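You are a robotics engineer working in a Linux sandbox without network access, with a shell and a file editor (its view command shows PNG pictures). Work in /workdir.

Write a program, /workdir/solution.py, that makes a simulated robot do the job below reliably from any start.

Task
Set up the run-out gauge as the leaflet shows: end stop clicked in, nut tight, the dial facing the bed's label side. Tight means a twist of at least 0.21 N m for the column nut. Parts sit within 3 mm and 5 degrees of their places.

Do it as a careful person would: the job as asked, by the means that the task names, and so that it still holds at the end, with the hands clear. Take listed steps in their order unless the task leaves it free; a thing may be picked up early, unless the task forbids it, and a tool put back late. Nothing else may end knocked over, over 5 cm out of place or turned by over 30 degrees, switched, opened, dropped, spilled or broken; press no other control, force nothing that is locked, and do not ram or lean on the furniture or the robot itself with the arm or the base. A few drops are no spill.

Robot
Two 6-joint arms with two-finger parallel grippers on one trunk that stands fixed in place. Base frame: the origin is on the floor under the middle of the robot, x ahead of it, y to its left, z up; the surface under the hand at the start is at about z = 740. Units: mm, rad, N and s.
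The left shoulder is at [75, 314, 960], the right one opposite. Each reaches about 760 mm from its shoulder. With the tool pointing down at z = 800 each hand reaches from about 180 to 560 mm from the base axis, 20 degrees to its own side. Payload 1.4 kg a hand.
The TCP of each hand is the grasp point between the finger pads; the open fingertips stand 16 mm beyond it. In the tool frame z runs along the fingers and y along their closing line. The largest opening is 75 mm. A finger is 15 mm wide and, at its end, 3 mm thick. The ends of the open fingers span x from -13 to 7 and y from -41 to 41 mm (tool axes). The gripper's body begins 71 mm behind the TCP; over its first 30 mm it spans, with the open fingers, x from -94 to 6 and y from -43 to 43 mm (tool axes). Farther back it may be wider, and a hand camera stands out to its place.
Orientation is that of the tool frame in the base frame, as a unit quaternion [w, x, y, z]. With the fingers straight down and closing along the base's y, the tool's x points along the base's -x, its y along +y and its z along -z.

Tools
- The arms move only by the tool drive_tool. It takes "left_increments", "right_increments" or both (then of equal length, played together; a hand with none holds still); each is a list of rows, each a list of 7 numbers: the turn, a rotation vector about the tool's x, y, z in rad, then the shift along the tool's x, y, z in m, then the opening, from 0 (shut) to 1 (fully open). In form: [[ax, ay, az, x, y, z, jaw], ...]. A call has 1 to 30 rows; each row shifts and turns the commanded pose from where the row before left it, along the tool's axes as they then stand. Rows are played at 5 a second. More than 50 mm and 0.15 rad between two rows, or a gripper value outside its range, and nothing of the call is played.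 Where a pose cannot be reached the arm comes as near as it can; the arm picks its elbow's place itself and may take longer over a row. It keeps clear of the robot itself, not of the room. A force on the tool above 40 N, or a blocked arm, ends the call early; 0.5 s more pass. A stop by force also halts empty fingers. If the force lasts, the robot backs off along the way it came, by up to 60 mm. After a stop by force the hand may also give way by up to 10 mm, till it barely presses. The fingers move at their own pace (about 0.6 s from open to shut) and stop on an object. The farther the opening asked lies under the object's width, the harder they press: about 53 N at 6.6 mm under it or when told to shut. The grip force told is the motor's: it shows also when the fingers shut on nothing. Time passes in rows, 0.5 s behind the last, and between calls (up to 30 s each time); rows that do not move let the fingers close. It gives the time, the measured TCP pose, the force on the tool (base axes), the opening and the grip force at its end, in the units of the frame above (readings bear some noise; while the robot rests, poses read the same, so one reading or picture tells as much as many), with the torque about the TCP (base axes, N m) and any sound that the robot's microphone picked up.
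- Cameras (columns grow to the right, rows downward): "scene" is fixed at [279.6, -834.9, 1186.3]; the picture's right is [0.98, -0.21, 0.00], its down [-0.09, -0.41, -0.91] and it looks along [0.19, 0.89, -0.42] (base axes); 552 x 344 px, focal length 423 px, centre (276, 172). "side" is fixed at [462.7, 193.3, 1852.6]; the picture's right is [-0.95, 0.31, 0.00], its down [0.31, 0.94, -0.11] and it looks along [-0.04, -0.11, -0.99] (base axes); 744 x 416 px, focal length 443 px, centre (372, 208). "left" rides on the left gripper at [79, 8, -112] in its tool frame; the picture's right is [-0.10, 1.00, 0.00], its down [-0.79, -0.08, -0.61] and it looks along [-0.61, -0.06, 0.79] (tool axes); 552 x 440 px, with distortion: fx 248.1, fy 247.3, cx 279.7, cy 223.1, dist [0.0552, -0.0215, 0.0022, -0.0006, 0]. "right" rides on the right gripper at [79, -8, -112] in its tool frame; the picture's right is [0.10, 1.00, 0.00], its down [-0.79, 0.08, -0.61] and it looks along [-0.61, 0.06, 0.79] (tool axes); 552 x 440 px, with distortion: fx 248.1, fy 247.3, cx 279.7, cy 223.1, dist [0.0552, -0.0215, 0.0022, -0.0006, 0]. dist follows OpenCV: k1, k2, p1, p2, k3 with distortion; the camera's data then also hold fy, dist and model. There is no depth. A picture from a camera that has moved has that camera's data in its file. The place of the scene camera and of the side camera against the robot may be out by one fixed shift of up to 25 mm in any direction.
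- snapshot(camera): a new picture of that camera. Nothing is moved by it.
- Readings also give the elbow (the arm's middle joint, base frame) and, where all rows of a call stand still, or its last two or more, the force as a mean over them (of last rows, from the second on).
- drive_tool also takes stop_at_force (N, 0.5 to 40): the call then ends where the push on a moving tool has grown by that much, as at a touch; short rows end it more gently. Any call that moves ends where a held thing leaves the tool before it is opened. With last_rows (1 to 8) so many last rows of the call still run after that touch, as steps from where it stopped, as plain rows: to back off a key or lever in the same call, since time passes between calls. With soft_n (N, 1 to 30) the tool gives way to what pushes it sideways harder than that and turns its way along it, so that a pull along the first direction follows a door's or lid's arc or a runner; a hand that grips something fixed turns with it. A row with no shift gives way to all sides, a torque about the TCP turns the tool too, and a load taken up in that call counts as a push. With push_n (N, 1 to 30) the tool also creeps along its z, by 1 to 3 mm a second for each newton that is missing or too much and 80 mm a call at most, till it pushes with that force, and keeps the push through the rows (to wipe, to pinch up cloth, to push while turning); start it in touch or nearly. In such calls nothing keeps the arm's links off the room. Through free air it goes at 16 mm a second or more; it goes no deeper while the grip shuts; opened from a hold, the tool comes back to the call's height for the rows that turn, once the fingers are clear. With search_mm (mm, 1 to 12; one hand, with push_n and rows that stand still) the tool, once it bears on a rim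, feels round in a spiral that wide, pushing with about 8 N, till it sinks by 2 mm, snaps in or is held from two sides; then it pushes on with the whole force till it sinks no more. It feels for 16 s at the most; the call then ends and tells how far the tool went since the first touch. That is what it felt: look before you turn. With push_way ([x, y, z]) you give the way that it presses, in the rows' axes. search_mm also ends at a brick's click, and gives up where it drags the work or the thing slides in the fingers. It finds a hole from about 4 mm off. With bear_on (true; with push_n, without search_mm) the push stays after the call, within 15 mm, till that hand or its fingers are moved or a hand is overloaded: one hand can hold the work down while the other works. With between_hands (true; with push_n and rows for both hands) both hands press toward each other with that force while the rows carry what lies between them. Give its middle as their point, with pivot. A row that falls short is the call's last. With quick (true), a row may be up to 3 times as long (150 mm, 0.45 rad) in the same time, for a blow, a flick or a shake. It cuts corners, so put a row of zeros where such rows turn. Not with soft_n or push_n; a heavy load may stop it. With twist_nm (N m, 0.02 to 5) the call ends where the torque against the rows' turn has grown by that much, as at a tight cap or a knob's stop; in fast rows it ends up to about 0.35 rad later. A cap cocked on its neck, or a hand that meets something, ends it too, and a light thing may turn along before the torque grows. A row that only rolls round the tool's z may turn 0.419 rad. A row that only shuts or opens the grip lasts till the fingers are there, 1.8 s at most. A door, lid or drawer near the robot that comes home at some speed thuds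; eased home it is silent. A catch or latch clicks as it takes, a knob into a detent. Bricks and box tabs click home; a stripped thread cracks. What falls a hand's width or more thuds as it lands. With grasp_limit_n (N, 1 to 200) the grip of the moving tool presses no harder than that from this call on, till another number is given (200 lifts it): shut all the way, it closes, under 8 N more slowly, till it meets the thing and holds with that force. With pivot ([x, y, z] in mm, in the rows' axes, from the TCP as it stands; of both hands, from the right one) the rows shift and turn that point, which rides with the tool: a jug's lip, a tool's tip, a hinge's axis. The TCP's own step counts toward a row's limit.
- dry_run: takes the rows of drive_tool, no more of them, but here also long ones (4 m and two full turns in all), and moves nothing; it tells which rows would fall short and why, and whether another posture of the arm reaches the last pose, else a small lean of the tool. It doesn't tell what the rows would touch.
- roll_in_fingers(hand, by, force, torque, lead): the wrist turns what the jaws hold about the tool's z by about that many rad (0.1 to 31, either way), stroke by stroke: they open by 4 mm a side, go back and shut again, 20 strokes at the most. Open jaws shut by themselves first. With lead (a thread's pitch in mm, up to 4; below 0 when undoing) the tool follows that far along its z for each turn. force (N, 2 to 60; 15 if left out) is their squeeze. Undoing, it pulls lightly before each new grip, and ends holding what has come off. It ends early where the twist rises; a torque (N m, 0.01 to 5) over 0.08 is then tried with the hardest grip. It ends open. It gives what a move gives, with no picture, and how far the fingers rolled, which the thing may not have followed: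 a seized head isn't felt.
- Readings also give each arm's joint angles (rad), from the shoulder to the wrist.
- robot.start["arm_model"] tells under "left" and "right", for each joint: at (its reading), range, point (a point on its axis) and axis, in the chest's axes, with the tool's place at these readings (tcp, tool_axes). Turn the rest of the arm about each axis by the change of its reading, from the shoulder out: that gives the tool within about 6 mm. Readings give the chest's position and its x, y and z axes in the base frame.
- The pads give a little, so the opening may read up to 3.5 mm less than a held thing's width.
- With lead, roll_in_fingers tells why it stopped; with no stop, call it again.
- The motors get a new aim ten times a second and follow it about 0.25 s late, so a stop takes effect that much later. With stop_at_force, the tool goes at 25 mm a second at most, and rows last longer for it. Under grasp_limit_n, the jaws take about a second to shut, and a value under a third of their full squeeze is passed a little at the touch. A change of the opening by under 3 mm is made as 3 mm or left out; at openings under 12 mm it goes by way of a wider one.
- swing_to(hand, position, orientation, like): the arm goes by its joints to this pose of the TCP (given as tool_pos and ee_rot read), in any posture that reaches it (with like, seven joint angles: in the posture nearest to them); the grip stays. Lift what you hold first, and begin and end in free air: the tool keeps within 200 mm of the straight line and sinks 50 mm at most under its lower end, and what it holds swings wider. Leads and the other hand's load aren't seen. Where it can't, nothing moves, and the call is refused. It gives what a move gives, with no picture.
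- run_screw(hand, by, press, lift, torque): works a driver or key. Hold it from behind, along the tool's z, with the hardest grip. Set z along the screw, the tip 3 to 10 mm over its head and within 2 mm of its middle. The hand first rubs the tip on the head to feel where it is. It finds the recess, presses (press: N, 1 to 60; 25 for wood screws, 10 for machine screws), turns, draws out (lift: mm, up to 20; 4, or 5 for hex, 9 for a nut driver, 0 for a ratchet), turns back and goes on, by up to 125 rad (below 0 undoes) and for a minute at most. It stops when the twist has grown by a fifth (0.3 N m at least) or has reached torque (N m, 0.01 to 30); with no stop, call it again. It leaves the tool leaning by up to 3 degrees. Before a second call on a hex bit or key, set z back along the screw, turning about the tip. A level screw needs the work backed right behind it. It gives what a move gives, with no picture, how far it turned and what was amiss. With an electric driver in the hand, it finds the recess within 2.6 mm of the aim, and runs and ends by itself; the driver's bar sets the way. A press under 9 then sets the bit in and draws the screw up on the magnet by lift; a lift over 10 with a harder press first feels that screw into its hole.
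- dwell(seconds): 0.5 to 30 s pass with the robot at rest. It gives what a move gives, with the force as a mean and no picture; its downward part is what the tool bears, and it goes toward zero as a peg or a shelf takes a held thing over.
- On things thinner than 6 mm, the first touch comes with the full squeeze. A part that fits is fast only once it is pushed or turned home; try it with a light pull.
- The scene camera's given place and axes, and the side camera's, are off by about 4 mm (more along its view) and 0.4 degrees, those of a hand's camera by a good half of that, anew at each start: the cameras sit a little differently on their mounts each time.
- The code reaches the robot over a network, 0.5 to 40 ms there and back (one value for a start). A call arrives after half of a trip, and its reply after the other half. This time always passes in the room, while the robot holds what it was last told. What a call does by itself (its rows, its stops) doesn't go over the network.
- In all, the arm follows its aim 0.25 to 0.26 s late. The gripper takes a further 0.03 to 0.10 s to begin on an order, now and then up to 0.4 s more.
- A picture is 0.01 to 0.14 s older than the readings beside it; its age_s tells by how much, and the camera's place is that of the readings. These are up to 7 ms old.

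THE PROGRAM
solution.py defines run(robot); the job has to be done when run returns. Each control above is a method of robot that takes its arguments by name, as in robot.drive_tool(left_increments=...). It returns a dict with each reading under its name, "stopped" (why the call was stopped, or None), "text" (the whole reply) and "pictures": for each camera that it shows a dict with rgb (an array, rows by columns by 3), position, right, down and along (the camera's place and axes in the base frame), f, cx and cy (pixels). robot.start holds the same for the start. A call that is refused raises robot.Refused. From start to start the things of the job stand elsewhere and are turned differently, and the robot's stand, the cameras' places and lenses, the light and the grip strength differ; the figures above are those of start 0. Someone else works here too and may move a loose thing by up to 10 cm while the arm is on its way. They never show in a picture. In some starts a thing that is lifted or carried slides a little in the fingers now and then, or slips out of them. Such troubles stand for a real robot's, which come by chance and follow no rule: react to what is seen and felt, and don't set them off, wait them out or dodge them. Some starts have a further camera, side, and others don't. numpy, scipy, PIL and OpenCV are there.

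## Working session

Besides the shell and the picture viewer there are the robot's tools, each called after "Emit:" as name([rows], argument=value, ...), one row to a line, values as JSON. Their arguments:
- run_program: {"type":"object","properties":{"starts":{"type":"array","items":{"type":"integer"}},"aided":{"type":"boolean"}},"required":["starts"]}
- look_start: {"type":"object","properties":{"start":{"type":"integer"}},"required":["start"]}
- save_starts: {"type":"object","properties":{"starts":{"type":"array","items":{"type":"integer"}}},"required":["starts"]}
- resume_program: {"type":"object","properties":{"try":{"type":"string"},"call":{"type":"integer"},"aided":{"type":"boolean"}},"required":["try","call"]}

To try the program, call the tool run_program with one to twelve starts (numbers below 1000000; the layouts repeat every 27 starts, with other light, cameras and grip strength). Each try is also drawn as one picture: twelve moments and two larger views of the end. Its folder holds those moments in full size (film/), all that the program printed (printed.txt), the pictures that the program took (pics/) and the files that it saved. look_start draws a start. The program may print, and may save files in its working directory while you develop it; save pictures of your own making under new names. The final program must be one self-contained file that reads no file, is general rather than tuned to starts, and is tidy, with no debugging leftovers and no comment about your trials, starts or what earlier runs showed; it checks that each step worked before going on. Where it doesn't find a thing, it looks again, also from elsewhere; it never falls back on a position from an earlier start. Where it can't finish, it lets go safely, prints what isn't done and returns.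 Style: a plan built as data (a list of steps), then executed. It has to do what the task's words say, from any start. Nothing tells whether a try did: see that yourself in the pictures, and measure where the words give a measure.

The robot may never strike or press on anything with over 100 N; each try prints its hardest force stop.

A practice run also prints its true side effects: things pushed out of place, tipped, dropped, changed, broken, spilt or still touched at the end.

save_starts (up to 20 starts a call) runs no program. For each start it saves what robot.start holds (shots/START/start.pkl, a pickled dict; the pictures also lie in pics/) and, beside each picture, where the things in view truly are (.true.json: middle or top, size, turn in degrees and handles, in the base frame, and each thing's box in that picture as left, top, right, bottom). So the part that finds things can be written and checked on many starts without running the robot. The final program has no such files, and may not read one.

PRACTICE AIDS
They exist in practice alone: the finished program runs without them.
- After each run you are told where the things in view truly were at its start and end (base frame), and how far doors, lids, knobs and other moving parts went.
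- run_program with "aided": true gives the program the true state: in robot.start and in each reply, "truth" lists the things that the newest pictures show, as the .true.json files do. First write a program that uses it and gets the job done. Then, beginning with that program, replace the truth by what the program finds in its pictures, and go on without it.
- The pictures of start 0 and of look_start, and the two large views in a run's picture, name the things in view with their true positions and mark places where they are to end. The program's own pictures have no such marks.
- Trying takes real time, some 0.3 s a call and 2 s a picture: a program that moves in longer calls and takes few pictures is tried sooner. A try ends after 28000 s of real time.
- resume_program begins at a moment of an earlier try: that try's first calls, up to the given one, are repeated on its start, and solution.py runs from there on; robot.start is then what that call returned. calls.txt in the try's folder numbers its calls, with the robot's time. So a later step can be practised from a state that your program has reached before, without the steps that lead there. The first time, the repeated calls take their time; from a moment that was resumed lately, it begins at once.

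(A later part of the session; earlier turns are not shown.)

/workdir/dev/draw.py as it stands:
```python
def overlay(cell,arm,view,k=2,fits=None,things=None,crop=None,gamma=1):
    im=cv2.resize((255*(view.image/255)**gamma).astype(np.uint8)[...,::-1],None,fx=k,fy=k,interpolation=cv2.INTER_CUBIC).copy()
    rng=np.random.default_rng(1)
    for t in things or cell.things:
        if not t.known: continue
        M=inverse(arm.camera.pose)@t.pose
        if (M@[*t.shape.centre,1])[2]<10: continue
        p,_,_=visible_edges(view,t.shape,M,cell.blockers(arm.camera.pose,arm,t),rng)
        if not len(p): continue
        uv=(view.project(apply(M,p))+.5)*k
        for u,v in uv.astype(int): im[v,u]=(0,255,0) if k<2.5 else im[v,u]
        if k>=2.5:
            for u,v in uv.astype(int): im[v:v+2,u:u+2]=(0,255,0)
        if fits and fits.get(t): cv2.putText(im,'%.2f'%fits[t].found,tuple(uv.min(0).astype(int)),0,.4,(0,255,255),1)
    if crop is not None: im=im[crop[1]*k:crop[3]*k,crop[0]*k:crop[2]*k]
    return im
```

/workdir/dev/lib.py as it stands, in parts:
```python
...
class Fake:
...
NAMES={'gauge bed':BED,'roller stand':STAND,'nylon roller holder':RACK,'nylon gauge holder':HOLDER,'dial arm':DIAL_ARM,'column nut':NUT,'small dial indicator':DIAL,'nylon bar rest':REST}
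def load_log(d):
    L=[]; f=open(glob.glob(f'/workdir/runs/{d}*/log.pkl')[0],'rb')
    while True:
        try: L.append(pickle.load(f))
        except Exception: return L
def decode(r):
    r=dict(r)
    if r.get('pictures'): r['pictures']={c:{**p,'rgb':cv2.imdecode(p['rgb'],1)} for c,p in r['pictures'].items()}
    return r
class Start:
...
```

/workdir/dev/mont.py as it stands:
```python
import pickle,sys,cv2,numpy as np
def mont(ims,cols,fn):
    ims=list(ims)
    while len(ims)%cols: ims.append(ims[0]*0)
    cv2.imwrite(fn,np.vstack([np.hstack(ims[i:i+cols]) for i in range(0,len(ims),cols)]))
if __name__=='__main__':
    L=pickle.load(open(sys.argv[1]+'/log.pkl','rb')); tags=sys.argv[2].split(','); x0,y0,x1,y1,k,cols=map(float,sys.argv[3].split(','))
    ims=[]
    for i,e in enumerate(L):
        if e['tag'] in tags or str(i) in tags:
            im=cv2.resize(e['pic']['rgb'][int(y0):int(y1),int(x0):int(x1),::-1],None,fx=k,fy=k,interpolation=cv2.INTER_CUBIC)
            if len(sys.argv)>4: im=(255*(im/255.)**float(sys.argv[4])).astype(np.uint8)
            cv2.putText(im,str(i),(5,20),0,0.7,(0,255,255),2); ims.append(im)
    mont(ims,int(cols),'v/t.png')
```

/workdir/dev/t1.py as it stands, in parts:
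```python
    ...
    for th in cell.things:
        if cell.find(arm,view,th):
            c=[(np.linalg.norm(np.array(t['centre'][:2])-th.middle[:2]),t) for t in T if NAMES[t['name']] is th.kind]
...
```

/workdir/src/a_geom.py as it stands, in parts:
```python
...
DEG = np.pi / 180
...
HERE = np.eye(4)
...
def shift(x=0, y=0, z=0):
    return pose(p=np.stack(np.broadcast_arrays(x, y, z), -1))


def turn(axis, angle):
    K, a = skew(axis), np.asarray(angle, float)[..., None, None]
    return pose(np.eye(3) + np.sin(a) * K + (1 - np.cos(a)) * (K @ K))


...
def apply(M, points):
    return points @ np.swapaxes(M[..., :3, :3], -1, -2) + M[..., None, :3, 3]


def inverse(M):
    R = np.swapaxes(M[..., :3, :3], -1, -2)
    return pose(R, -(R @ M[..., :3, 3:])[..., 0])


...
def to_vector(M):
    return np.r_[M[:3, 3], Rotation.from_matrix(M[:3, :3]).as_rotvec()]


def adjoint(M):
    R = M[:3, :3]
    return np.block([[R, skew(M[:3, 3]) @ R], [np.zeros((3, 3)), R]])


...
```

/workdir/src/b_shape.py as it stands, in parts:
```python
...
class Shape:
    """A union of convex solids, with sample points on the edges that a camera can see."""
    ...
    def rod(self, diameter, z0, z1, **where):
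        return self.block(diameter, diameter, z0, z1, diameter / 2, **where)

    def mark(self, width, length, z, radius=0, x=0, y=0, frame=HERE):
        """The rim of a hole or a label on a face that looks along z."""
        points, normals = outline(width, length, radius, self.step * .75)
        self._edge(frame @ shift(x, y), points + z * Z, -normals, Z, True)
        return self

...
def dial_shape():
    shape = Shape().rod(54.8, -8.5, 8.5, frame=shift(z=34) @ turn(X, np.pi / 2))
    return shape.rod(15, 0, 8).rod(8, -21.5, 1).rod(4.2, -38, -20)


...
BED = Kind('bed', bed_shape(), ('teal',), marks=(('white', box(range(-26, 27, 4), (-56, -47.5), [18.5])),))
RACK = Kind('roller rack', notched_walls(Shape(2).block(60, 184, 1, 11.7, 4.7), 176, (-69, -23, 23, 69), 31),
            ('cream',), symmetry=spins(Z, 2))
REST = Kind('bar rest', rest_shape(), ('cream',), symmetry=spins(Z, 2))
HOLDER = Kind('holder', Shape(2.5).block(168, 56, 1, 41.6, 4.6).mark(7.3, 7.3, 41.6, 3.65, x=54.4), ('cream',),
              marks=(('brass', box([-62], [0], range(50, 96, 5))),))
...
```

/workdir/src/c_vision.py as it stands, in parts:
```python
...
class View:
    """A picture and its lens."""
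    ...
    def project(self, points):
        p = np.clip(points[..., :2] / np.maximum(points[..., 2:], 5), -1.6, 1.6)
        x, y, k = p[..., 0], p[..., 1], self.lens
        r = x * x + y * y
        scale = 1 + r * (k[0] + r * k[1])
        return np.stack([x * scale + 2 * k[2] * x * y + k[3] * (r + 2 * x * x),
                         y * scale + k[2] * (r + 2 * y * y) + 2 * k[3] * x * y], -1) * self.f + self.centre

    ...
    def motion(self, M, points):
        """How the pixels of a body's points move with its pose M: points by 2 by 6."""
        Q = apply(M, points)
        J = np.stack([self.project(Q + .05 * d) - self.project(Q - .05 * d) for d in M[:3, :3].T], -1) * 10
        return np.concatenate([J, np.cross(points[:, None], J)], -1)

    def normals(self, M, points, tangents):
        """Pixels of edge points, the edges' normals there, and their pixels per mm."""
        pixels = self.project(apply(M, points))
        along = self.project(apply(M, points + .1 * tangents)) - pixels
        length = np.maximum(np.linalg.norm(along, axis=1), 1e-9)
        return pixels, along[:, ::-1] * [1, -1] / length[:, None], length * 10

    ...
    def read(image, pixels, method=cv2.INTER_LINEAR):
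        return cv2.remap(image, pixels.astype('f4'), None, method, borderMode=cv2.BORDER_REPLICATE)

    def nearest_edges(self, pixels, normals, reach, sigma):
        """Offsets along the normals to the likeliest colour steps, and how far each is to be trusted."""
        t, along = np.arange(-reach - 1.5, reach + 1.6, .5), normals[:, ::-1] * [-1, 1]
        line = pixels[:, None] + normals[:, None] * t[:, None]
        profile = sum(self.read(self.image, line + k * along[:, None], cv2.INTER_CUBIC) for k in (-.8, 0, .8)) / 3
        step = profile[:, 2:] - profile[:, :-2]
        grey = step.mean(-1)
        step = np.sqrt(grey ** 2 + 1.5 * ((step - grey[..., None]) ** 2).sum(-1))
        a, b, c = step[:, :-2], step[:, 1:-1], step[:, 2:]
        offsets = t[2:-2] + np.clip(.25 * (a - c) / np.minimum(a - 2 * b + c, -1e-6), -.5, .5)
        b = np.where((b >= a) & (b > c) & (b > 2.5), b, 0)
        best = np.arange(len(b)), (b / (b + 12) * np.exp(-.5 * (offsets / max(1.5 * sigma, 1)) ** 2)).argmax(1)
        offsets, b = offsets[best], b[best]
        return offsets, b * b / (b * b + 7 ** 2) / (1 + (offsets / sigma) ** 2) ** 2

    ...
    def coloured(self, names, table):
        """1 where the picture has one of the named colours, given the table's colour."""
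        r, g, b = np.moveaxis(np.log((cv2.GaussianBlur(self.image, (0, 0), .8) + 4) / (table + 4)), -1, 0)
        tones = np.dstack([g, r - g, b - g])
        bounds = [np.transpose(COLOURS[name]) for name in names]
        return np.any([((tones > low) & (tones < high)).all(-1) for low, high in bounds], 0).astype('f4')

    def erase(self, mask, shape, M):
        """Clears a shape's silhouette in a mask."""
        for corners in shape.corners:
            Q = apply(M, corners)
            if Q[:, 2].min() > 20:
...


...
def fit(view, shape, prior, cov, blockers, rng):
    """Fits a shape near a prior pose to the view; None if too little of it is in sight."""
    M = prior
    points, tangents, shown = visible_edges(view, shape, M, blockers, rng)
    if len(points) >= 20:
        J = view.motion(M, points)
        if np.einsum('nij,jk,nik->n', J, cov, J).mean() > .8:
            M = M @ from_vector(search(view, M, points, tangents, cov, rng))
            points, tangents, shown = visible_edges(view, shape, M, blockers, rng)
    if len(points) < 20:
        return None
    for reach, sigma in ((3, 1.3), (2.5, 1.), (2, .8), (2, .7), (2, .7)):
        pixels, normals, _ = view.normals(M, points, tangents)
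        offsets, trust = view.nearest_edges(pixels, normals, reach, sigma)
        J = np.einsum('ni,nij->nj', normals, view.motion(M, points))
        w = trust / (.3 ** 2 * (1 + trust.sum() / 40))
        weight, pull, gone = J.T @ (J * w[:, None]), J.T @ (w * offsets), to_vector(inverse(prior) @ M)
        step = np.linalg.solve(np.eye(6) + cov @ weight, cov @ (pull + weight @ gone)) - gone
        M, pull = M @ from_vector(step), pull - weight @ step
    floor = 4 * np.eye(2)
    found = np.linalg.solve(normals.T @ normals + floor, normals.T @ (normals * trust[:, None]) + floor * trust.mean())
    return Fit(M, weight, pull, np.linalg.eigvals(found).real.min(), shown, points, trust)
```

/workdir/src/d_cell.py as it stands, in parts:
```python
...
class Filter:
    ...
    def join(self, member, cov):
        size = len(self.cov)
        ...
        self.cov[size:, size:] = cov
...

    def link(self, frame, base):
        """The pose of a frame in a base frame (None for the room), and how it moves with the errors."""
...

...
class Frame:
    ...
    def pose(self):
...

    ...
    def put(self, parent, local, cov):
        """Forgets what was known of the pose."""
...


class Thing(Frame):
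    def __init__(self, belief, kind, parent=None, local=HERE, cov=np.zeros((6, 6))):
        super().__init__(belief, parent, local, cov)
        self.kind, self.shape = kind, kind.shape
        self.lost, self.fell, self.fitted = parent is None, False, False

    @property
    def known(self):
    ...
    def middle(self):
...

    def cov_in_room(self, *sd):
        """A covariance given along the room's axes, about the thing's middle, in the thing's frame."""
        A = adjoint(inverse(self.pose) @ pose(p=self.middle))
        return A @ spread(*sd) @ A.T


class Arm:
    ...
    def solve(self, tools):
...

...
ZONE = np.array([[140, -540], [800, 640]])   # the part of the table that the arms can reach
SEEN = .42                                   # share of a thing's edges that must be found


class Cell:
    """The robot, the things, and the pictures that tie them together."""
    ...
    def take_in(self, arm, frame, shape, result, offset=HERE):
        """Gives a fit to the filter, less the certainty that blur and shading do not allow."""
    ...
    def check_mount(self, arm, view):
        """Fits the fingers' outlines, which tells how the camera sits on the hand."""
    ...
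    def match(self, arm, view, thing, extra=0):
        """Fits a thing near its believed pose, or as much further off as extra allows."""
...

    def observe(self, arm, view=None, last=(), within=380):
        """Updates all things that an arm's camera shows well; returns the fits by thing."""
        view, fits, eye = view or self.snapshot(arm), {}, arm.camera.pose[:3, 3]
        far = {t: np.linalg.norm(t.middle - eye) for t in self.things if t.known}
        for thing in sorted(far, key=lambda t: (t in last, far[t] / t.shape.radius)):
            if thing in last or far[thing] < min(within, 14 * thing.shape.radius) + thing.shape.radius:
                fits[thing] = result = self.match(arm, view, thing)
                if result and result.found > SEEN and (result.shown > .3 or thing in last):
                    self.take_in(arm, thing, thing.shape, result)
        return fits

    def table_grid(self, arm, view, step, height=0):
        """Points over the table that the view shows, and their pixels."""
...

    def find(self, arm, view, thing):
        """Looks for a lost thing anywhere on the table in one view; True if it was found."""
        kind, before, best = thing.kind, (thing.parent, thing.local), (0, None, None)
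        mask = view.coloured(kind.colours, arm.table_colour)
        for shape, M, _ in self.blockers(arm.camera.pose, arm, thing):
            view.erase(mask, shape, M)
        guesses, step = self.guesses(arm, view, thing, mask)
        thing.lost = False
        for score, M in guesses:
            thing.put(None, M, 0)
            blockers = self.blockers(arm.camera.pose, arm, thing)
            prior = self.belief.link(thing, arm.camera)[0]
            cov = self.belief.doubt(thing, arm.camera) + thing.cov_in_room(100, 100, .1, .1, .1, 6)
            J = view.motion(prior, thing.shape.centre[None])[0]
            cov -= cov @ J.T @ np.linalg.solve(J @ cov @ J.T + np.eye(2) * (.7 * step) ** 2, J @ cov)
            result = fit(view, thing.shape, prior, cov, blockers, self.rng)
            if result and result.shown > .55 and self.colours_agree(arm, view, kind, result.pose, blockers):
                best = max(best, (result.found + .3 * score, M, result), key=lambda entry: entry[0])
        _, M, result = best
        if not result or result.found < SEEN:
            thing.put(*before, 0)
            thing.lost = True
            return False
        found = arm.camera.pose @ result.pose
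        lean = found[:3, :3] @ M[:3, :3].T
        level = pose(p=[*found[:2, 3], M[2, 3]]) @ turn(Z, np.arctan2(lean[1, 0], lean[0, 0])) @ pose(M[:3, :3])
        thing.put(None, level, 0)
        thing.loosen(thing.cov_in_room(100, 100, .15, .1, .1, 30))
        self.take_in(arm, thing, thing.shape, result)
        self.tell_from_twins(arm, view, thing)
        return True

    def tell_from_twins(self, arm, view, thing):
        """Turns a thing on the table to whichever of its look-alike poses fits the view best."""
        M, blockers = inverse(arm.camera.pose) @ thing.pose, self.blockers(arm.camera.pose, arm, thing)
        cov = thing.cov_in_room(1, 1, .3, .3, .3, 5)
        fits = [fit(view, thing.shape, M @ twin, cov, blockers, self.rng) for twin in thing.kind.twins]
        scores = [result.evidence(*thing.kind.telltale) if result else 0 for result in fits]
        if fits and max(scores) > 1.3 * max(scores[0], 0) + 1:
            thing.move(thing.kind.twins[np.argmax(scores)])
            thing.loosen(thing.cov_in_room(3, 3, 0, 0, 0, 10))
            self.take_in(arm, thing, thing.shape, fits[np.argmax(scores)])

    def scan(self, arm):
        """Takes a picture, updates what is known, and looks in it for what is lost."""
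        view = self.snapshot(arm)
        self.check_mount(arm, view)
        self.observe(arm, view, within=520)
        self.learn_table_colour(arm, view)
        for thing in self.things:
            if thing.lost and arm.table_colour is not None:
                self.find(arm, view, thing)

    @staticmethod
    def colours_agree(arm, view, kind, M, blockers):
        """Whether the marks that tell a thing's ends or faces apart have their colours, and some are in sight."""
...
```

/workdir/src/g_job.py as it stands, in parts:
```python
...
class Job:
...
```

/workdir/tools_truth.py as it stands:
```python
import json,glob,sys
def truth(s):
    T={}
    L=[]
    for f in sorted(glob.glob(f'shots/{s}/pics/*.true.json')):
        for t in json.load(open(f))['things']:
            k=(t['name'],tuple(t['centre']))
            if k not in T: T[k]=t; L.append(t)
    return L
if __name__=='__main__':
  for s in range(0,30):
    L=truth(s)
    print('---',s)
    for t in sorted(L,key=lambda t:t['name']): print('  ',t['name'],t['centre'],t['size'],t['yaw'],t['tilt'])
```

```bash
cd /workdir; cat > dev/t2.py <<'E'
"""replay the survey pictures of logs with the current vision code"""
exec(open('/workdir/dev/lib.py').read())
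ims=[]; last={}
_t=Cell.take_in
def ti(self,arm,frame,shape,result,offset=HERE): last[frame]=result; _t(self,arm,frame,shape,result,offset)
Cell.take_in=ti
for d in sys.argv[1:]:
    L=load_log(d); n=int(glob.glob(f'/workdir/runs/{d}*')[0].split('start')[1]); job=Job(Start(L)); cell=job.cell; T=[t for t in truth(n%27) if t['name'] in NAMES]
    t0=time.time(); i=0; out=[]
    for arm in cell.arms: cell.check_mount(arm,View(cell.robot.start['pictures'][arm.name]))
    for name,kw,r in L[1:]:
        if name!='snapshot':
            for a in cell.arms: a.read(r)
            continue
        arm=cell.arms[kw['camera']=='right']; view=View(decode(r)['pictures'][arm.name]); cell.snapshot=lambda arm:view
        lost=[t for t in cell.things if t.lost]; cell.scan(arm)
        out+=['%d:%s %.2f'%(i,t.kind.name.split()[-1],last[t].found) for t in lost if not t.lost]
        ims.append(overlay(cell,arm,view,1)[:340]); i+=1
        if i==8: break
    print(d,' '.join(out),'%.1fs'%(time.time()-t0))
    print('   ',' '.join('%s:%s'%(th.kind.name.split()[-1],int(min([np.linalg.norm(np.array(t['centre'][:2])-th.middle[:2]) for t in T if NAMES[t['name']] is th.kind],default=-1)) if th.known else 'LOST') for th in cell.things if not th.parent))
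mont(ims[:9],3,'v/t.png')
E
export OMP_NUM_THREADS=1; python dev/t2.py 013 010 011_start0 011_start10 011_start13 011_start19 011_start23
```

```text
013 0:bed 0.52 0:rest 0.42 0:stand 0.51 1:rack 0.43 2:holder 0.53 2:arm 0.62 3:nut 0.59 4:dial 0.47 6.8s
    bed:5 rack:5 holder:7 rest:4 stand:4 stand:LOST dial:6 arm:5 nut:5
010 0:stand 0.61 0:stand 0.60 2:bed 0.59 2:rack 0.54 2:rest 0.65 4:dial 0.55 4:arm 0.74 4:nut 0.66 5:holder 0.74 7.3s
    bed:6 rack:8 holder:7 rest:3 stand:9 stand:10 dial:7 arm:6 nut:4
011_start0 0:rack 0.57 0:stand 0.63 0:stand 0.53 2:rest 0.60 3:bed 0.62 3:arm 0.85 4:dial 0.48 4:nut 0.43 7.7s
    bed:9 rack:10 holder:LOST rest:8 stand:10 stand:10 dial:9 arm:8 nut:401
011_start10 0:rack 0.46 1:stand 0.52 4:dial 0.57 4:arm 0.76 4:nut 0.63 6:holder 0.76 7:bed 0.58 7:rest 0.52 9.4s
    bed:2 rack:4 holder:0 rest:2 stand:9 stand:LOST dial:3 arm:2 nut:2
011_start13 0:rack 0.59 0:stand 0.61 2:bed 0.59 2:rest 0.57 4:holder 0.65 4:nut 0.55 5:arm 0.72 8.6s
    bed:5 rack:4 holder:-1 rest:3 stand:3 stand:LOST dial:LOST arm:6 nut:4
011_start19 0:stand 0.55 2:rest 0.53 2:arm 0.86 3:bed 0.60 3:rack 0.48 3:stand 0.51 4:holder 0.70 4:dial 0.60 4:nut 0.69 6.8s
    bed:7 rack:8 holder:7 rest:8 stand:6 stand:8 dial:6 arm:8 nut:7
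011_start23 0:stand 0.59 1:stand 0.48 3:bed 0.45 3:arm 0.75 3:nut 0.61 4:holder 0.63 4:dial 0.40 9.8s
    bed:3 rack:LOST holder:4 rest:LOST stand:4 stand:3 dial:4 arm:3 nut:3
```

View /workdir/v/t.png

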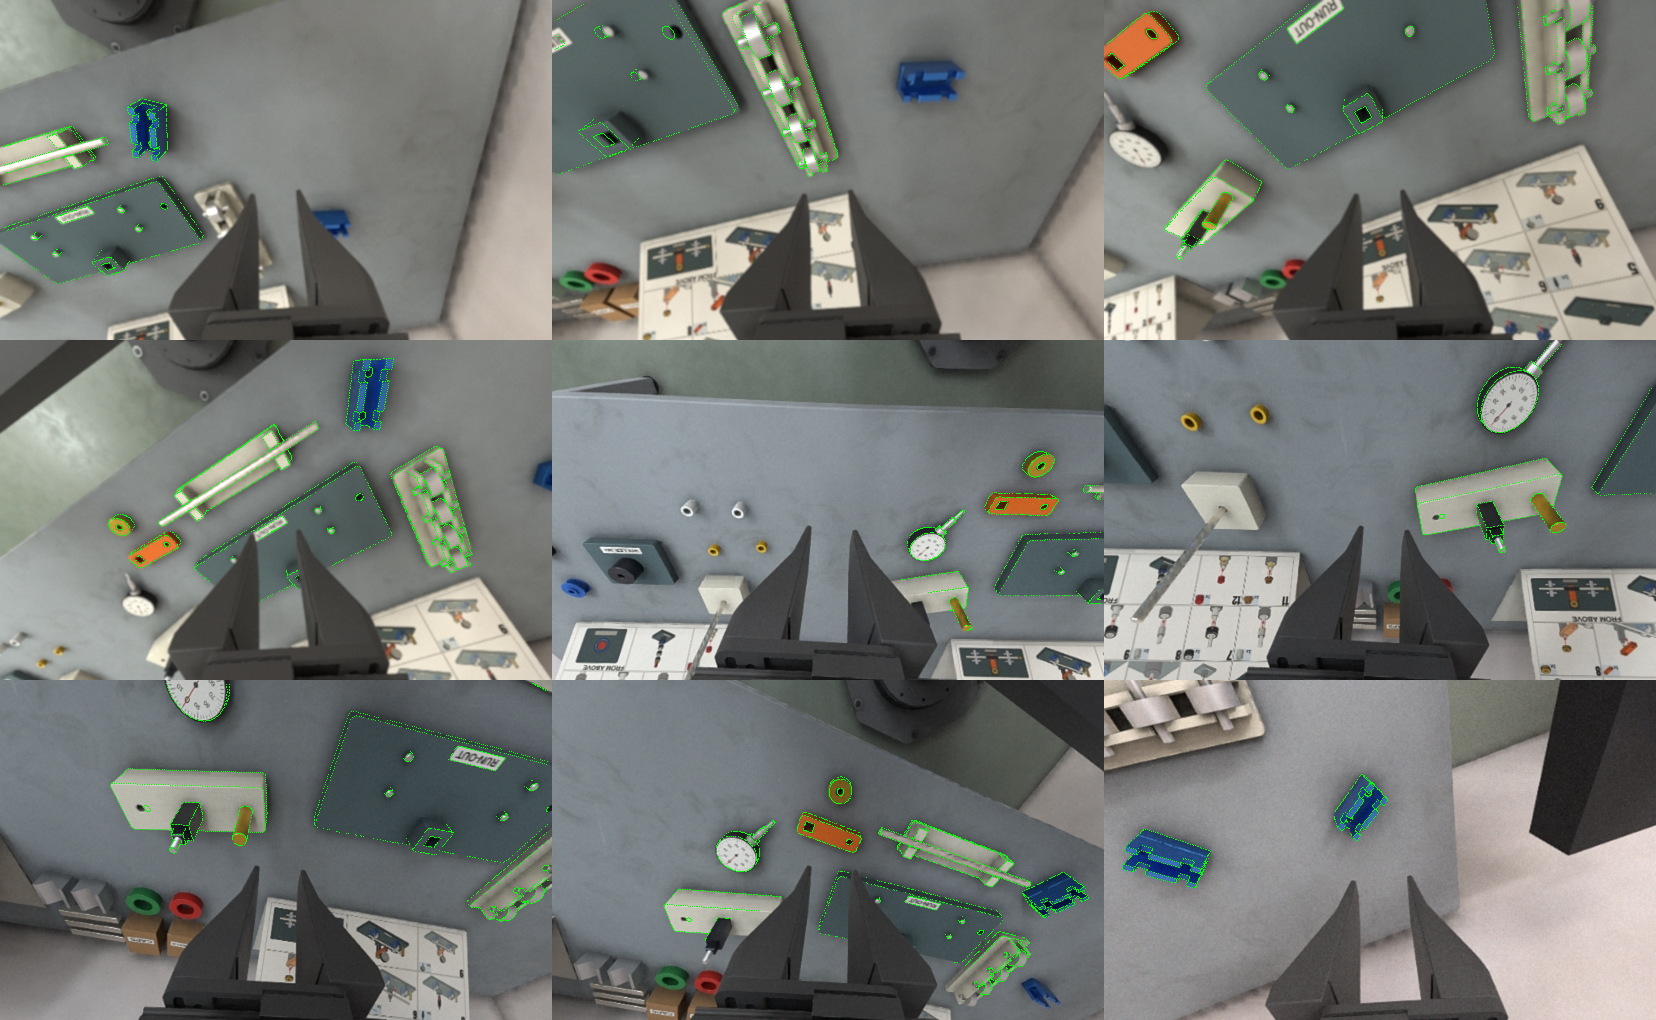

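```bash
cd /workdir; cat > dev/t4.py <<'E'
exec(open('/workdir/dev/lib.py').read())
_t=Cell.take_in; _f=fit
def ti(self,arm,frame,shape,result,offset=HERE):
    M,A=self.belief.link(frame,arm.camera); S=A@self.belief.cov@A.T
    if isinstance(frame,Thing):
        B=adjoint(pose(p=-shape.centre)); e=B@to_vector(inverse(M)@result.pose)
        _t(self,arm,frame,shape,result,offset); e2=B@to_vector(inverse(self.belief.link(frame,arm.camera)[0])@result.pose)
        k=[1,1,1,DEG,DEG,DEG]
        if frame.kind in (BED,HOLDER,RACK,REST): print('  ',frame.kind.name[-4:],'%.2f/%.2f'%(result.found,result.shown),'inn',(e/k).round(1),'sd',(np.sqrt(np.diag(B@S@B.T))/k).round(1),'res',(e2/k).round(1))
    else: _t(self,arm,frame,shape,result,offset)
Cell.take_in=ti
L=load_log(sys.argv[1]); job=Job(Start(L)); cell=job.cell; i=0
for arm in cell.arms: cell.check_mount(arm,View(cell.robot.start['pictures'][arm.name]))
for name,kw,r in L[1:]:
    if name!='snapshot':
        for a in cell.arms: a.read(r)
        continue
    arm=cell.arms[kw['camera']=='right']; view=View(decode(r)['pictures'][arm.name]); cell.snapshot=lambda arm:view
    print(i); cell.scan(arm); i+=1
    if i==8: break
for a in cell.arms: print(a.errors[:6]/DEG,a.errors[6:12]/DEG,a.errors[24:]/[1,1,1,DEG,DEG,DEG])
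E
export OMP_NUM_THREADS=1; python dev/t4.py 013
cat > /tmp/d.py <<'E'
exec(open('/workdir/dev/lib.py').read())
out=[]
for n in range(0,40,2):
  for h in ('left','right'):
    im=Fake(n).start['pictures'][h]['rgb'].astype('f4').mean(-1)
    g1=np.abs(im[:,1:]-im[:,:-1]); g5=np.abs(im[:,5:]-im[:,:-5]); m=g5>60
    mx=np.max([g1[:,k:k+g5.shape[1]] for k in range(5)],0)
    out.append((round(float(np.median(g1)),1),round(float(np.median(mx[m]/g5[m])),2)))
print(sorted(out,key=lambda e:e[1]))
E
python /tmp/d.py
```

```text
0
   bed 0.52/0.96 inn [-0.8  0.7  3.3 -1.7 -1.9  0. ] sd [102.4 104.6  20.2   3.    3.1  30.2] res [ 0.  0. -0. -0. -0. -0.]
   rest 0.42/0.60 inn [-0.  -0.1  1.5  0.3 -0.  -0. ] sd [100.5 102.1   1.3   0.3   0.3  30.2] res [ 0.6  0.1  0.5  0.1 -0.   0. ]
1
   rack 0.43/0.75 inn [-0.4  0.1  1.3 -0.3 -1.1  0. ] sd [100.7 100.4   3.2   0.5   0.6  30.2] res [-0.  -0.   0.1 -0.  -0.1 -0. ]
2
   bed 0.47/0.75 inn [-4.1  8.5 -2.3 -0.1  0.   0.1] sd [ 6.  11.   2.7  0.5  0.5  0.4] res [ 0.   0.  -0.1  0.  -0.   0. ]
   rack 0.49/0.45 inn [ 0.8  0.4  0.2  0.2 -0.2  0.1] sd [1.7 1.8 0.9 0.2 0.2 0.3] res [ 0.1 -0.   0.1  0.1 -0.1  0. ]
   lder 0.53/0.92 inn [-0.   0.   1.  -0.1 -0.1  0. ] sd [100.4 100.9   1.    0.2   0.2  30. ] res [-0.5 -0.1  0.5 -0.  -0.1 -0. ]
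3
   bed 0.48/0.78 inn [ 2.1 -1.2 -0.3  0.1 -0.1 -0.3] sd [2.3 1.8 1.6 0.3 0.3 0.2] res [ 0.1 -0.  -0.1  0.1  0.  -0.1]
   rest 0.48/0.94 inn [ 0.4  0.4  0.5 -0.1 -0.  -0. ] sd [1.  0.6 0.7 0.2 0.2 0.4] res [ 0.1  0.1  0.3 -0.   0.  -0. ]
   rack 0.46/0.81 inn [0.3 0.1 0.8 0.2 0.3 0.1] sd [0.6 0.7 0.8 0.2 0.2 0.2] res [ 0.1 -0.1  0.2  0.1  0.2  0.1]
4
   bed 0.59/0.37 inn [-0.  -6.6 -8.7 -2.2  1.3 -1.4] sd [26.7 36.8 27.3  3.   3.1  3.8] res [-0.1  0.  -0.1  0.   0.  -0. ]
   lder 0.71/0.37 inn [ 2.  -0.6  1.2  0.1 -0.1  0.1] sd [1.6 2.  2.1 0.3 0.3 0.4] res [ 0.1  0.  -0.   0.  -0.   0. ]
5
   lder 0.79/0.93 inn [ 2.6 -2.3  4.3  0.2 -0.1  0.1] sd [4.  2.2 3.3 0.4 0.3 0.4] res [ 0.2 -0.6  0.7  0.1  0.   0. ]
6
   bed 0.48/0.90 inn [-0.9 -0.6  2.3 -0.3  0.5  0.1] sd [2.6 3.1 3.  0.4 0.4 0.3] res [ 0.1 -0.   0.1 -0.1  0.   0. ]
   lder 0.77/0.94 inn [-0.5  0.3 -0.1  0.1  0.   0.1] sd [0.6 0.9 1.2 0.2 0.2 0.2] res [-0.1 -0.1  0.1  0.1 -0.   0. ]
   rack 0.60/0.37 inn [ 0.4 -0.1 -0.4  0.   0.  -0. ] sd [0.5 0.6 0.8 0.2 0.1 0.2] res [ 0.3  0.1 -0.1  0.1  0.  -0. ]
7
   bed 0.53/0.69 inn [-1.4 -0.9  1.5 -0.   0.1  0.2] sd [2.2 2.2 2.1 0.3 0.3 0.2] res [ 0.1 -0.2  0.2 -0.  -0.   0. ]
   rest 0.64/0.92 inn [-0.2  0.3  0.7  0.  -0.1  0.3] sd [0.7 0.5 0.7 0.2 0.2 0.2] res [-0.2  0.1  0.4 -0.  -0.1  0.2]
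   lder 0.74/0.66 inn [ 0.1 -0.3  0.1  0.2 -0.1  0.1] sd [0.5 0.8 0.9 0.2 0.1 0.2] res [ 0.  -0.1  0.1  0.1 -0.1  0.1]
   rack 0.63/0.51 inn [ 0.  -0.5 -0.2 -0.  -0.   0. ] sd [0.4 0.6 0.7 0.2 0.1 0.2] res [ 0.  -0.3 -0.   0.   0.   0. ]
[ 0.28 -0.53 -0.2  -0.94  2.16 -3.23] [ 0.    0.07  0.05  0.33  0.44 -0.  ] [ 0.21 -3.06  0.72 -0.07 -0.49  0.  ]
[ 0.46  0.63 -0.51 -1.72  0.12 -0.76] [ 0.    0.05  0.04  0.28  0.41 -0.  ] [-0.91  1.69  3.15 -0.12 -0.97  0.  ]
[(1.3, 0.37), (1.3, 0.38), (1.7, 0.39), (2.0, 0.39), (1.0, 0.4), (1.7, 0.4), (0.7, 0.4), (1.0, 0.42), (1.0, 0.43), (0.7, 0.43), (2.0, 0.44), (0.7, 0.46), (1.0, 0.48), (1.3, 0.49), (1.0, 0.49), (1.3, 0.49), (1.0, 0.5), (1.7, 0.5), (0.7, 0.5), (1.0, 0.51), (1.3, 0.53), (0.7, 0.53), (1.0, 0.54), (1.0, 0.54), (1.0, 0.54), (0.7, 0.55), (1.3, 0.56), (1.3, 0.56), (1.0, 0.57), (1.3, 0.59), (1.3, 0.59), (0.7, 0.6), (1.3, 0.6), (1.0, 0.64), (1.0, 0.64), (1.7, 0.64), (0.7, 0.65), (1.3, 0.66), (0.7, 0.7), (1.3, 0.71)]
```

```bash
cd /workdir; cat >> dev/draw.py <<'E'
def show_fit(view,result,k=4,size=(500,400),gamma=.8):
    uv=view.project(apply(result.pose,result.points)); lo=np.maximum(uv.min(0)-8,0).astype(int); hi=np.minimum(uv.max(0)+8,view.size).astype(int)
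    k=min(size[0]/(hi-lo)[0],size[1]/(hi-lo)[1],9)
    im=cv2.resize((255*(view.image[lo[1]:hi[1],lo[0]:hi[0]]/255)**gamma).astype(np.uint8)[...,::-1],None,fx=k,fy=k,interpolation=cv2.INTER_CUBIC)
    out=np.zeros((size[1]+4,size[0]+4,3),np.uint8); out[:im.shape[0],:im.shape[1]]=im
    for (u,v),t in zip(((uv-lo+.5)*k).astype(int),result.trust): out[v:v+2,u:u+2]=(0,255,0) if t>.5 else (0,255,255) if t>.2 else (0,0,255)
    cv2.putText(out,'%.2f'%result.found,(3,15),0,.5,(0,255,255),1)
    return out
E
cat > dev/t5.py <<'E'
exec(open('/workdir/dev/lib.py').read())
want=[a.split(':') for a in sys.argv[2:]]; ims=[]
L=load_log(sys.argv[1]); job=Job(Start(L)); cell=job.cell; i=0
for arm in cell.arms: cell.check_mount(arm,View(cell.robot.start['pictures'][arm.name]))
for name,kw,r in L[1:]:
    if name!='snapshot':
        for a in cell.arms: a.read(r)
        continue
    arm=cell.arms[kw['camera']=='right']; view=View(decode(r)['pictures'][arm.name]); cell.snapshot=lambda arm:view
    cell.scan(arm)
    for j,k in want:
        if int(j)==i: ims.append(show_fit(view,cell.match(arm,view,[t for t in cell.things if t.kind.name.endswith(k)][0])))
    i+=1
    if i==8: break
mont(ims,3,'v/t.png')
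E
export OMP_NUM_THREADS=1; python dev/t5.py 013 2:bed 3:rack 3:stand 5:dial 6:bed 7:rest
```

```text
(no output)
```

View /workdir/v/t.png

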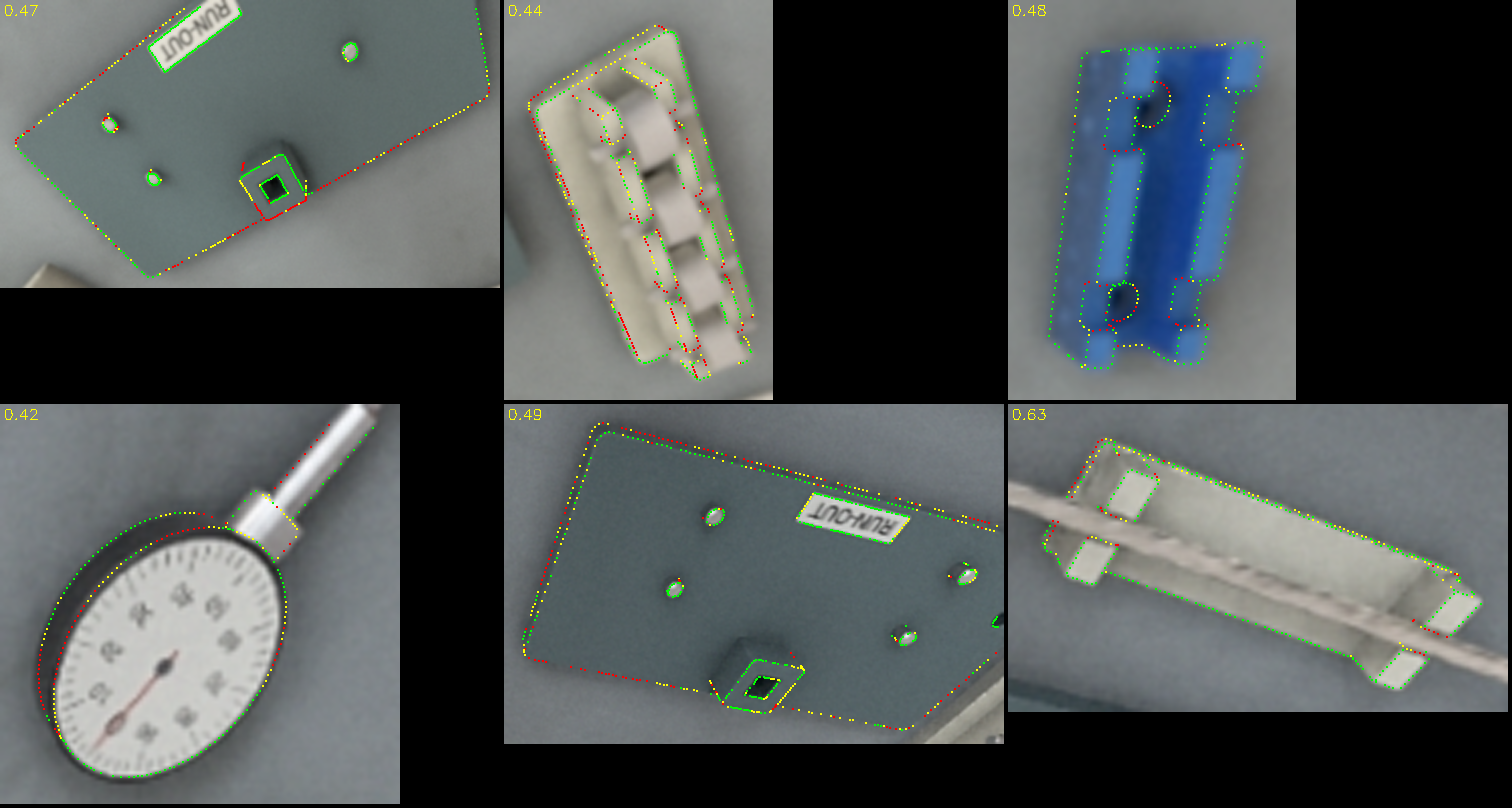

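```bash
cd /workdir; python - <<'E'
p='src/c_vision.py'; s=open(p).read()
a=s.index("        t, along = np.arange(-reach"); b=s.index("        grey = step.mean(-1)")
s=s[:a]+"""        t, along = np.arange(-reach - 2, reach + 2.1, .5), normals[:, ::-1] * [-1, 1]
        line = pixels[:, None] + normals[:, None] * t[:, None]
        profile = sum(self.read(self.image, line + k * along[:, None], cv2.INTER_CUBIC) for k in (-1.5, -.5, .5, 1.5))
        step = (profile[:, 3:-1] - profile[:, 1:-3]) / 8 + (profile[:, 4:] - profile[:, :-4]) / 16
"""+s[b:]
s=s.replace("offsets = t[2:-2] + np.clip","offsets = t[3:-3] + np.clip").replace("(b > 2.5), b, 0)","(b > 2), b, 0)").replace("b * b / (b * b + 7 ** 2)","b * b / (b * b + 4 ** 2)")
open(p,'w').write(s)

p='src/d_cell.py'; s=open(p).read()
s=s.replace("""        self.lost, self.fell, self.fitted = parent is None, False, False
""","""        self.lost, self.fell, self.fitted = parent is None, False, False
        self.score, self.hints = 0, []   # its best fit so far, and places where it may have been glimpsed
""")
s=s.replace("""    def cov_in_room(self, *sd):
        \"\"\"A covariance given along the room's axes, about the thing's middle, in the thing's frame.\"\"\"
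        A = adjoint(inverse(self.pose) @ pose(p=self.middle))
""","""    def cov_in_room(self, *sd, at=None):
        \"\"\"A covariance given along the room's axes, about the thing's middle, in the thing's frame.\"\"\"
        A = adjoint(pose((self.pose if at is None else at)[:3, :3].T, self.shape.centre))
""")
s=s.replace("""                    self.take_in(arm, thing, thing.shape, result)
        return fits
""","""                    self.take_in(arm, thing, thing.shape, result)
                    thing.score = max(thing.score, result.found * (result.shown > .7))
        return fits
""")
a=s.index("    def find(self"); b=s.index("    def tell_from_twins")
s=s[:a]+'''    def find(self, arm, view, thing):
        """Looks for a thing all over the table in one view; where it is known, only a better match counts."""
        kind, back, best = thing.kind, inverse(arm.camera.pose), (0, None, None)
        mask, others = view.coloured(kind.colours, arm.table_colour), self.blockers(arm.camera.pose, arm, None)
        for shape, M, _ in others:
            view.erase(mask, shape, M)
        guesses, step = self.guesses(arm, view, thing, mask)
        for score, M in guesses:
            if thing.known and np.linalg.norm(apply(M, kind.shape.centre[None]) - thing.middle) < kind.shape.radius:
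                continue
            blockers = others + [(t.shape, back @ M @ t.local, -.3) for t in self.things if t.parent is thing]
            A = adjoint(inverse(M)) @ arm.camera.motion()
            cov = A @ self.belief.cov @ A.T + thing.cov_in_room(100, 100, .1, .1, .1, 6, at=M)
            J = view.motion(back @ M, kind.shape.centre[None])[0]
            cov -= cov @ J.T @ np.linalg.solve(J @ cov @ J.T + np.eye(2) * (.7 * step) ** 2, J @ cov)
            result = fit(view, kind.shape, back @ M, cov, blockers, self.rng)
            if result:
                thing.hints.append((score + result.found, apply(M, kind.shape.centre[None])[0]))
                if result.shown > .55 and self.colours_agree(arm, view, kind, result.pose, blockers):
                    best = max(best, (result.found + .3 * score, M, result), key=lambda entry: entry[0])
        _, M, result = best
        if result and result.found > max(FOUND, (thing.score + .05) * thing.known):
            found = arm.camera.pose @ result.pose
            lean = found[:3, :3] @ M[:3, :3].T
            level = pose(p=[*found[:2, 3], M[2, 3]]) @ turn(Z, np.arctan2(lean[1, 0], lean[0, 0])) @ pose(M[:3, :3])
            thing.put(None, level, thing.cov_in_room(100, 100, .15, .1, .1, 30, at=level))
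            thing.lost, thing.score, thing.hints = False, result.found, []
            self.take_in(arm, thing, thing.shape, result)
            self.tell_from_twins(arm, view, thing)

'''+s[b:]
s=s.replace("""        for thing in self.things:
            if thing.lost and arm.table_colour is not None:
                self.find(arm, view, thing)
""","""        for thing in sorted(self.things, key=lambda t: not t.lost) if arm.table_colour is not None else ():
            if thing.lost or (thing.parent is None and thing.score < SURE):
                self.find(arm, view, thing)
""")
s=s.replace("""SEEN = .42                                   # share of a thing's edges that must be found
""","""SEEN, FOUND, SURE = .42, .5, .72             # shares of a thing's edges: to follow it, to find it, to look no further
""")
open(p,'w').write(s)
p='src/b_shape.py'; s=open(p).read()
s=s.replace("""    shape = Shape().rod(54.8, -8.5, 8.5, frame=shift(z=34) @ turn(X, np.pi / 2))
""","""    case = shift(z=34) @ turn(X, np.pi / 2)
    shape = Shape().rod(55.6, -8.5, 8.5, frame=case).mark(51, 51, 8.5, 25.5, frame=case)
""")
open(p,'w').write(s)
E
sed -i 's/if cell.find(arm,view,th):/cell.find(arm,view,th)\n        if th.known:/; s/^SEEN=.3/FOUND=.38/' dev/t1.py
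export OMP_NUM_THREADS=1; (python dev/t2.py 013 010 011_start0 011_start10 011_start13 011_start19 011_start23 > v/a.txt & python dev/t1.py $(seq 0 26) > v/b.txt; wait); cat v/a.txt v/b.txt
```

```text
013 0:bed 0.56 0:stand 0.56 2:holder 0.58 2:arm 0.67 3:nut 0.55 7:rest 0.62 13.5s
    bed:5 rack:LOST holder:6 rest:4 stand:4 stand:LOST dial:LOST arm:5 nut:5
010 0:stand 0.66 0:stand 0.58 2:bed 0.61 2:rack 0.57 2:rest 0.66 4:holder 0.89 4:dial 0.65 4:arm 0.77 4:nut 0.72 10.7s
    bed:7 rack:9 holder:7 rest:5 stand:10 stand:11 dial:8 arm:6 nut:4
011_start0 0:rack 0.52 0:stand 0.66 0:stand 0.58 2:rest 0.66 3:bed 0.67 3:arm 0.83 4:dial 0.65 5:nut 0.62 11.8s
    bed:9 rack:10 holder:LOST rest:8 stand:11 stand:10 dial:6 arm:8 nut:7
011_start10 0:stand 0.59 0:stand 0.62 2:rack 0.55 4:arm 0.80 4:nut 0.65 6:holder 0.83 7:bed 0.59 7:rest 0.55 12.8s
    bed:1 rack:4 holder:1 rest:1 stand:2 stand:3 dial:LOST arm:2 nut:1
011_start13 0:rack 0.58 0:stand 0.66 2:bed 0.65 2:rest 0.64 4:holder 0.75 4:nut 0.57 5:arm 0.73 12.9s
    bed:5 rack:5 holder:-1 rest:3 stand:4 stand:LOST dial:LOST arm:6 nut:4
011_start19 0:stand 0.59 2:rest 0.58 2:arm 0.88 3:bed 0.62 3:stand 0.57 4:holder 0.79 4:dial 0.56 4:nut 0.70 7:rack 0.60 10.6s
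    bed:7 rack:7 holder:7 rest:7 stand:6 stand:8 dial:6 arm:7 nut:7
011_start23 0:stand 0.62 1:stand 0.56 3:arm 0.79 3:nut 0.67 4:holder 0.70 4:dial 0.54 7:bed 0.66 13.9s
    bed:4 rack:LOST holder:6 rest:LOST stand:5 stand:5 dial:6 arm:4 nut:4
bed 31 [0.45 0.49 0.62 0.7 ] []
roller rack 16 [0.38 0.4  0.51 0.58] [('6l', 0.54, 'FALSE[488. 222.]'), ('11r', 0.47, 'FALSE[563. 277.]'), ('16l', 0.39, 'FALSE[420. 330.]'), ('26l', 0.44, 'FALSE[474. 192.]')]
roller stand 51 [0.43 0.49 0.64 0.72] []
bar rest 28 [0.42 0.47 0.56 0.65] [('6l', 0.51, 'FALSE[358.  42.]')]
dial 16 [0.41 0.44 0.52 0.56] [('0r', 0.63, 'turn20'), ('19r', 0.61, 'turn175')]
dial arm 24 [0.46 0.58 0.77 0.88] [('14r', 0.41, 'turn90')]
column nut 29 [0.49 0.54 0.61 0.69] []
holder 3 [0.61 0.63 0.72 0.81] [('13r', 0.73, 'FALSE[ 422. -152.]'), ('20r', 0.38, 'FALSE[ 637. -171.]')]
```

```bash
cd /workdir; python - <<'E'
p='src/c_vision.py'; s=open(p).read()
s=s.replace("""        return offsets, b * b / (b * b + 7 ** 2) / (1 + (offsets / sigma) ** 2) ** 2""","XX")
s=s.replace("""        offsets, b = offsets[best], b[best]
        return offsets, b * b / (b * b + 4 ** 2) / (1 + (offsets / sigma) ** 2) ** 2""","""        return offsets[best], b[best] ** 2 / (b[best] ** 2 + 4 ** 2)""")
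s=s.replace('Offsets along the normals to the likeliest colour steps, and how far each is to be trusted.','Offsets along the normals to the likeliest colour steps, and how clear each step is.')
s=s.replace("""        offsets, trust = view.nearest_edges(pixels, normals, reach, sigma)
""","""        offsets, clear = view.nearest_edges(pixels, normals, reach, sigma)
        trust = clear / (1 + (offsets / sigma) ** 2) ** 2
""")
s=s.replace("""    floor = 4 * np.eye(2)
""","""    floor, trust = 4 * np.eye(2), clear / (1 + offsets ** 4)
""")
open(p,'w').write(s)
E
cat > dev/t6.py <<'E'
exec(open('/workdir/dev/lib.py').read())
want=[a.split(':') for a in sys.argv[1:]]; ims=[]; _f=fit; rec=None
def fit(*a):
    r=_f(*a)
    if rec is not None and r: rec.append(r)
    return r
for d,j,k in want:
    L=load_log(d); job=Job(Start(L)); cell=job.cell; i=0
    for arm in cell.arms: cell.check_mount(arm,View(cell.robot.start['pictures'][arm.name]))
    for name,kw,r in L[1:]:
        if name!='snapshot':
            for a in cell.arms: a.read(r)
            continue
        arm=cell.arms[kw['camera']=='right']; view=View(decode(r)['pictures'][arm.name]); cell.snapshot=lambda arm:view
        cell.scan(arm)
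        if int(j)==i:
            th=[t for t in cell.things if t.kind.name.endswith(k)][-1]; th.lost=True; rec=[]; cell.find(arm,view,th); R=rec; rec=None
            print(d,j,k,arm.table_colour,[(round(float(r.found),2),round(float(r.shown),2)) for r in R][:10])
            m=view.coloured(th.kind.colours,arm.table_colour)
            ims.append(cv2.resize((view.image[:330,:,::-1]*(1-.7*m[:330,:,None]*[0,1,0])).astype(np.uint8),(504,304)))
            ims.append(show_fit(view,max(R,key=lambda r:r.found),size=(300,300)) if R else np.zeros((304,304,3),np.uint8)); break
        i+=1
mont([np.hstack(ims[i:i+2]) for i in range(0,len(ims),2)],2,'v/t.png')
E
export OMP_NUM_THREADS=1; python dev/t6.py 013:1:stand 013:5:dial 011_start0:6:holder 011_start13:4:dial 011_start23:0:rack 011_start23:3:rest
```

```text
013 1 stand [117.43 119.69 116.44] [(0.68, 1.0), (0.67, 1.0), (0.67, 1.0), (0.67, 1.0), (0.7, 1.0), (0.66, 1.0), (0.23, 1.0), (0.25, 1.0), (0.17, 1.0), (0.28, 1.0)]
013 5 dial [108.68 114.91 118.78] [(0.75, 0.93), (0.7, 1.0), (0.48, 1.0), (0.61, 1.0), (0.71, 1.0), (0.56, 1.0), (0.65, 1.0), (0.73, 0.9), (0.35, 1.0), (0.62, 1.0)]
011_start0 6 holder [123.8  113.54 104.93] [(0.21, 0.52), (0.27, 0.51), (0.34, 0.66), (0.81, 0.57), (0.15, 0.53), (0.16, 0.6), (0.92, 0.52), (0.29, 0.49), (0.32, 0.61), (0.81, 0.57)]
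011_start13 4 dial [130.59 134.33 140.69] [(0.8, 1.0), (0.63, 1.0), (0.67, 1.0), (0.49, 1.0), (0.47, 1.0), (0.68, 1.0), (0.6, 1.0), (0.54, 1.0), (0.47, 1.0), (0.62, 1.0)]
011_start23 0 rack [124.15 125.59 125.48] [(0.63, 0.72), (0.61, 0.64), (0.65, 0.72), (0.51, 0.64), (0.18, 0.8), (0.35, 0.75), (0.25, 0.75), (0.15, 0.39), (0.42, 0.74), (0.12, 0.44)]
011_start23 3 rest [112.74 114.76 114.54] [(0.28, 0.57), (0.42, 0.35), (0.49, 0.61), (0.25, 0.37), (0.35, 0.77), (0.21, 0.62), (0.37, 0.35), (0.33, 0.72), (0.39, 0.59)]
```

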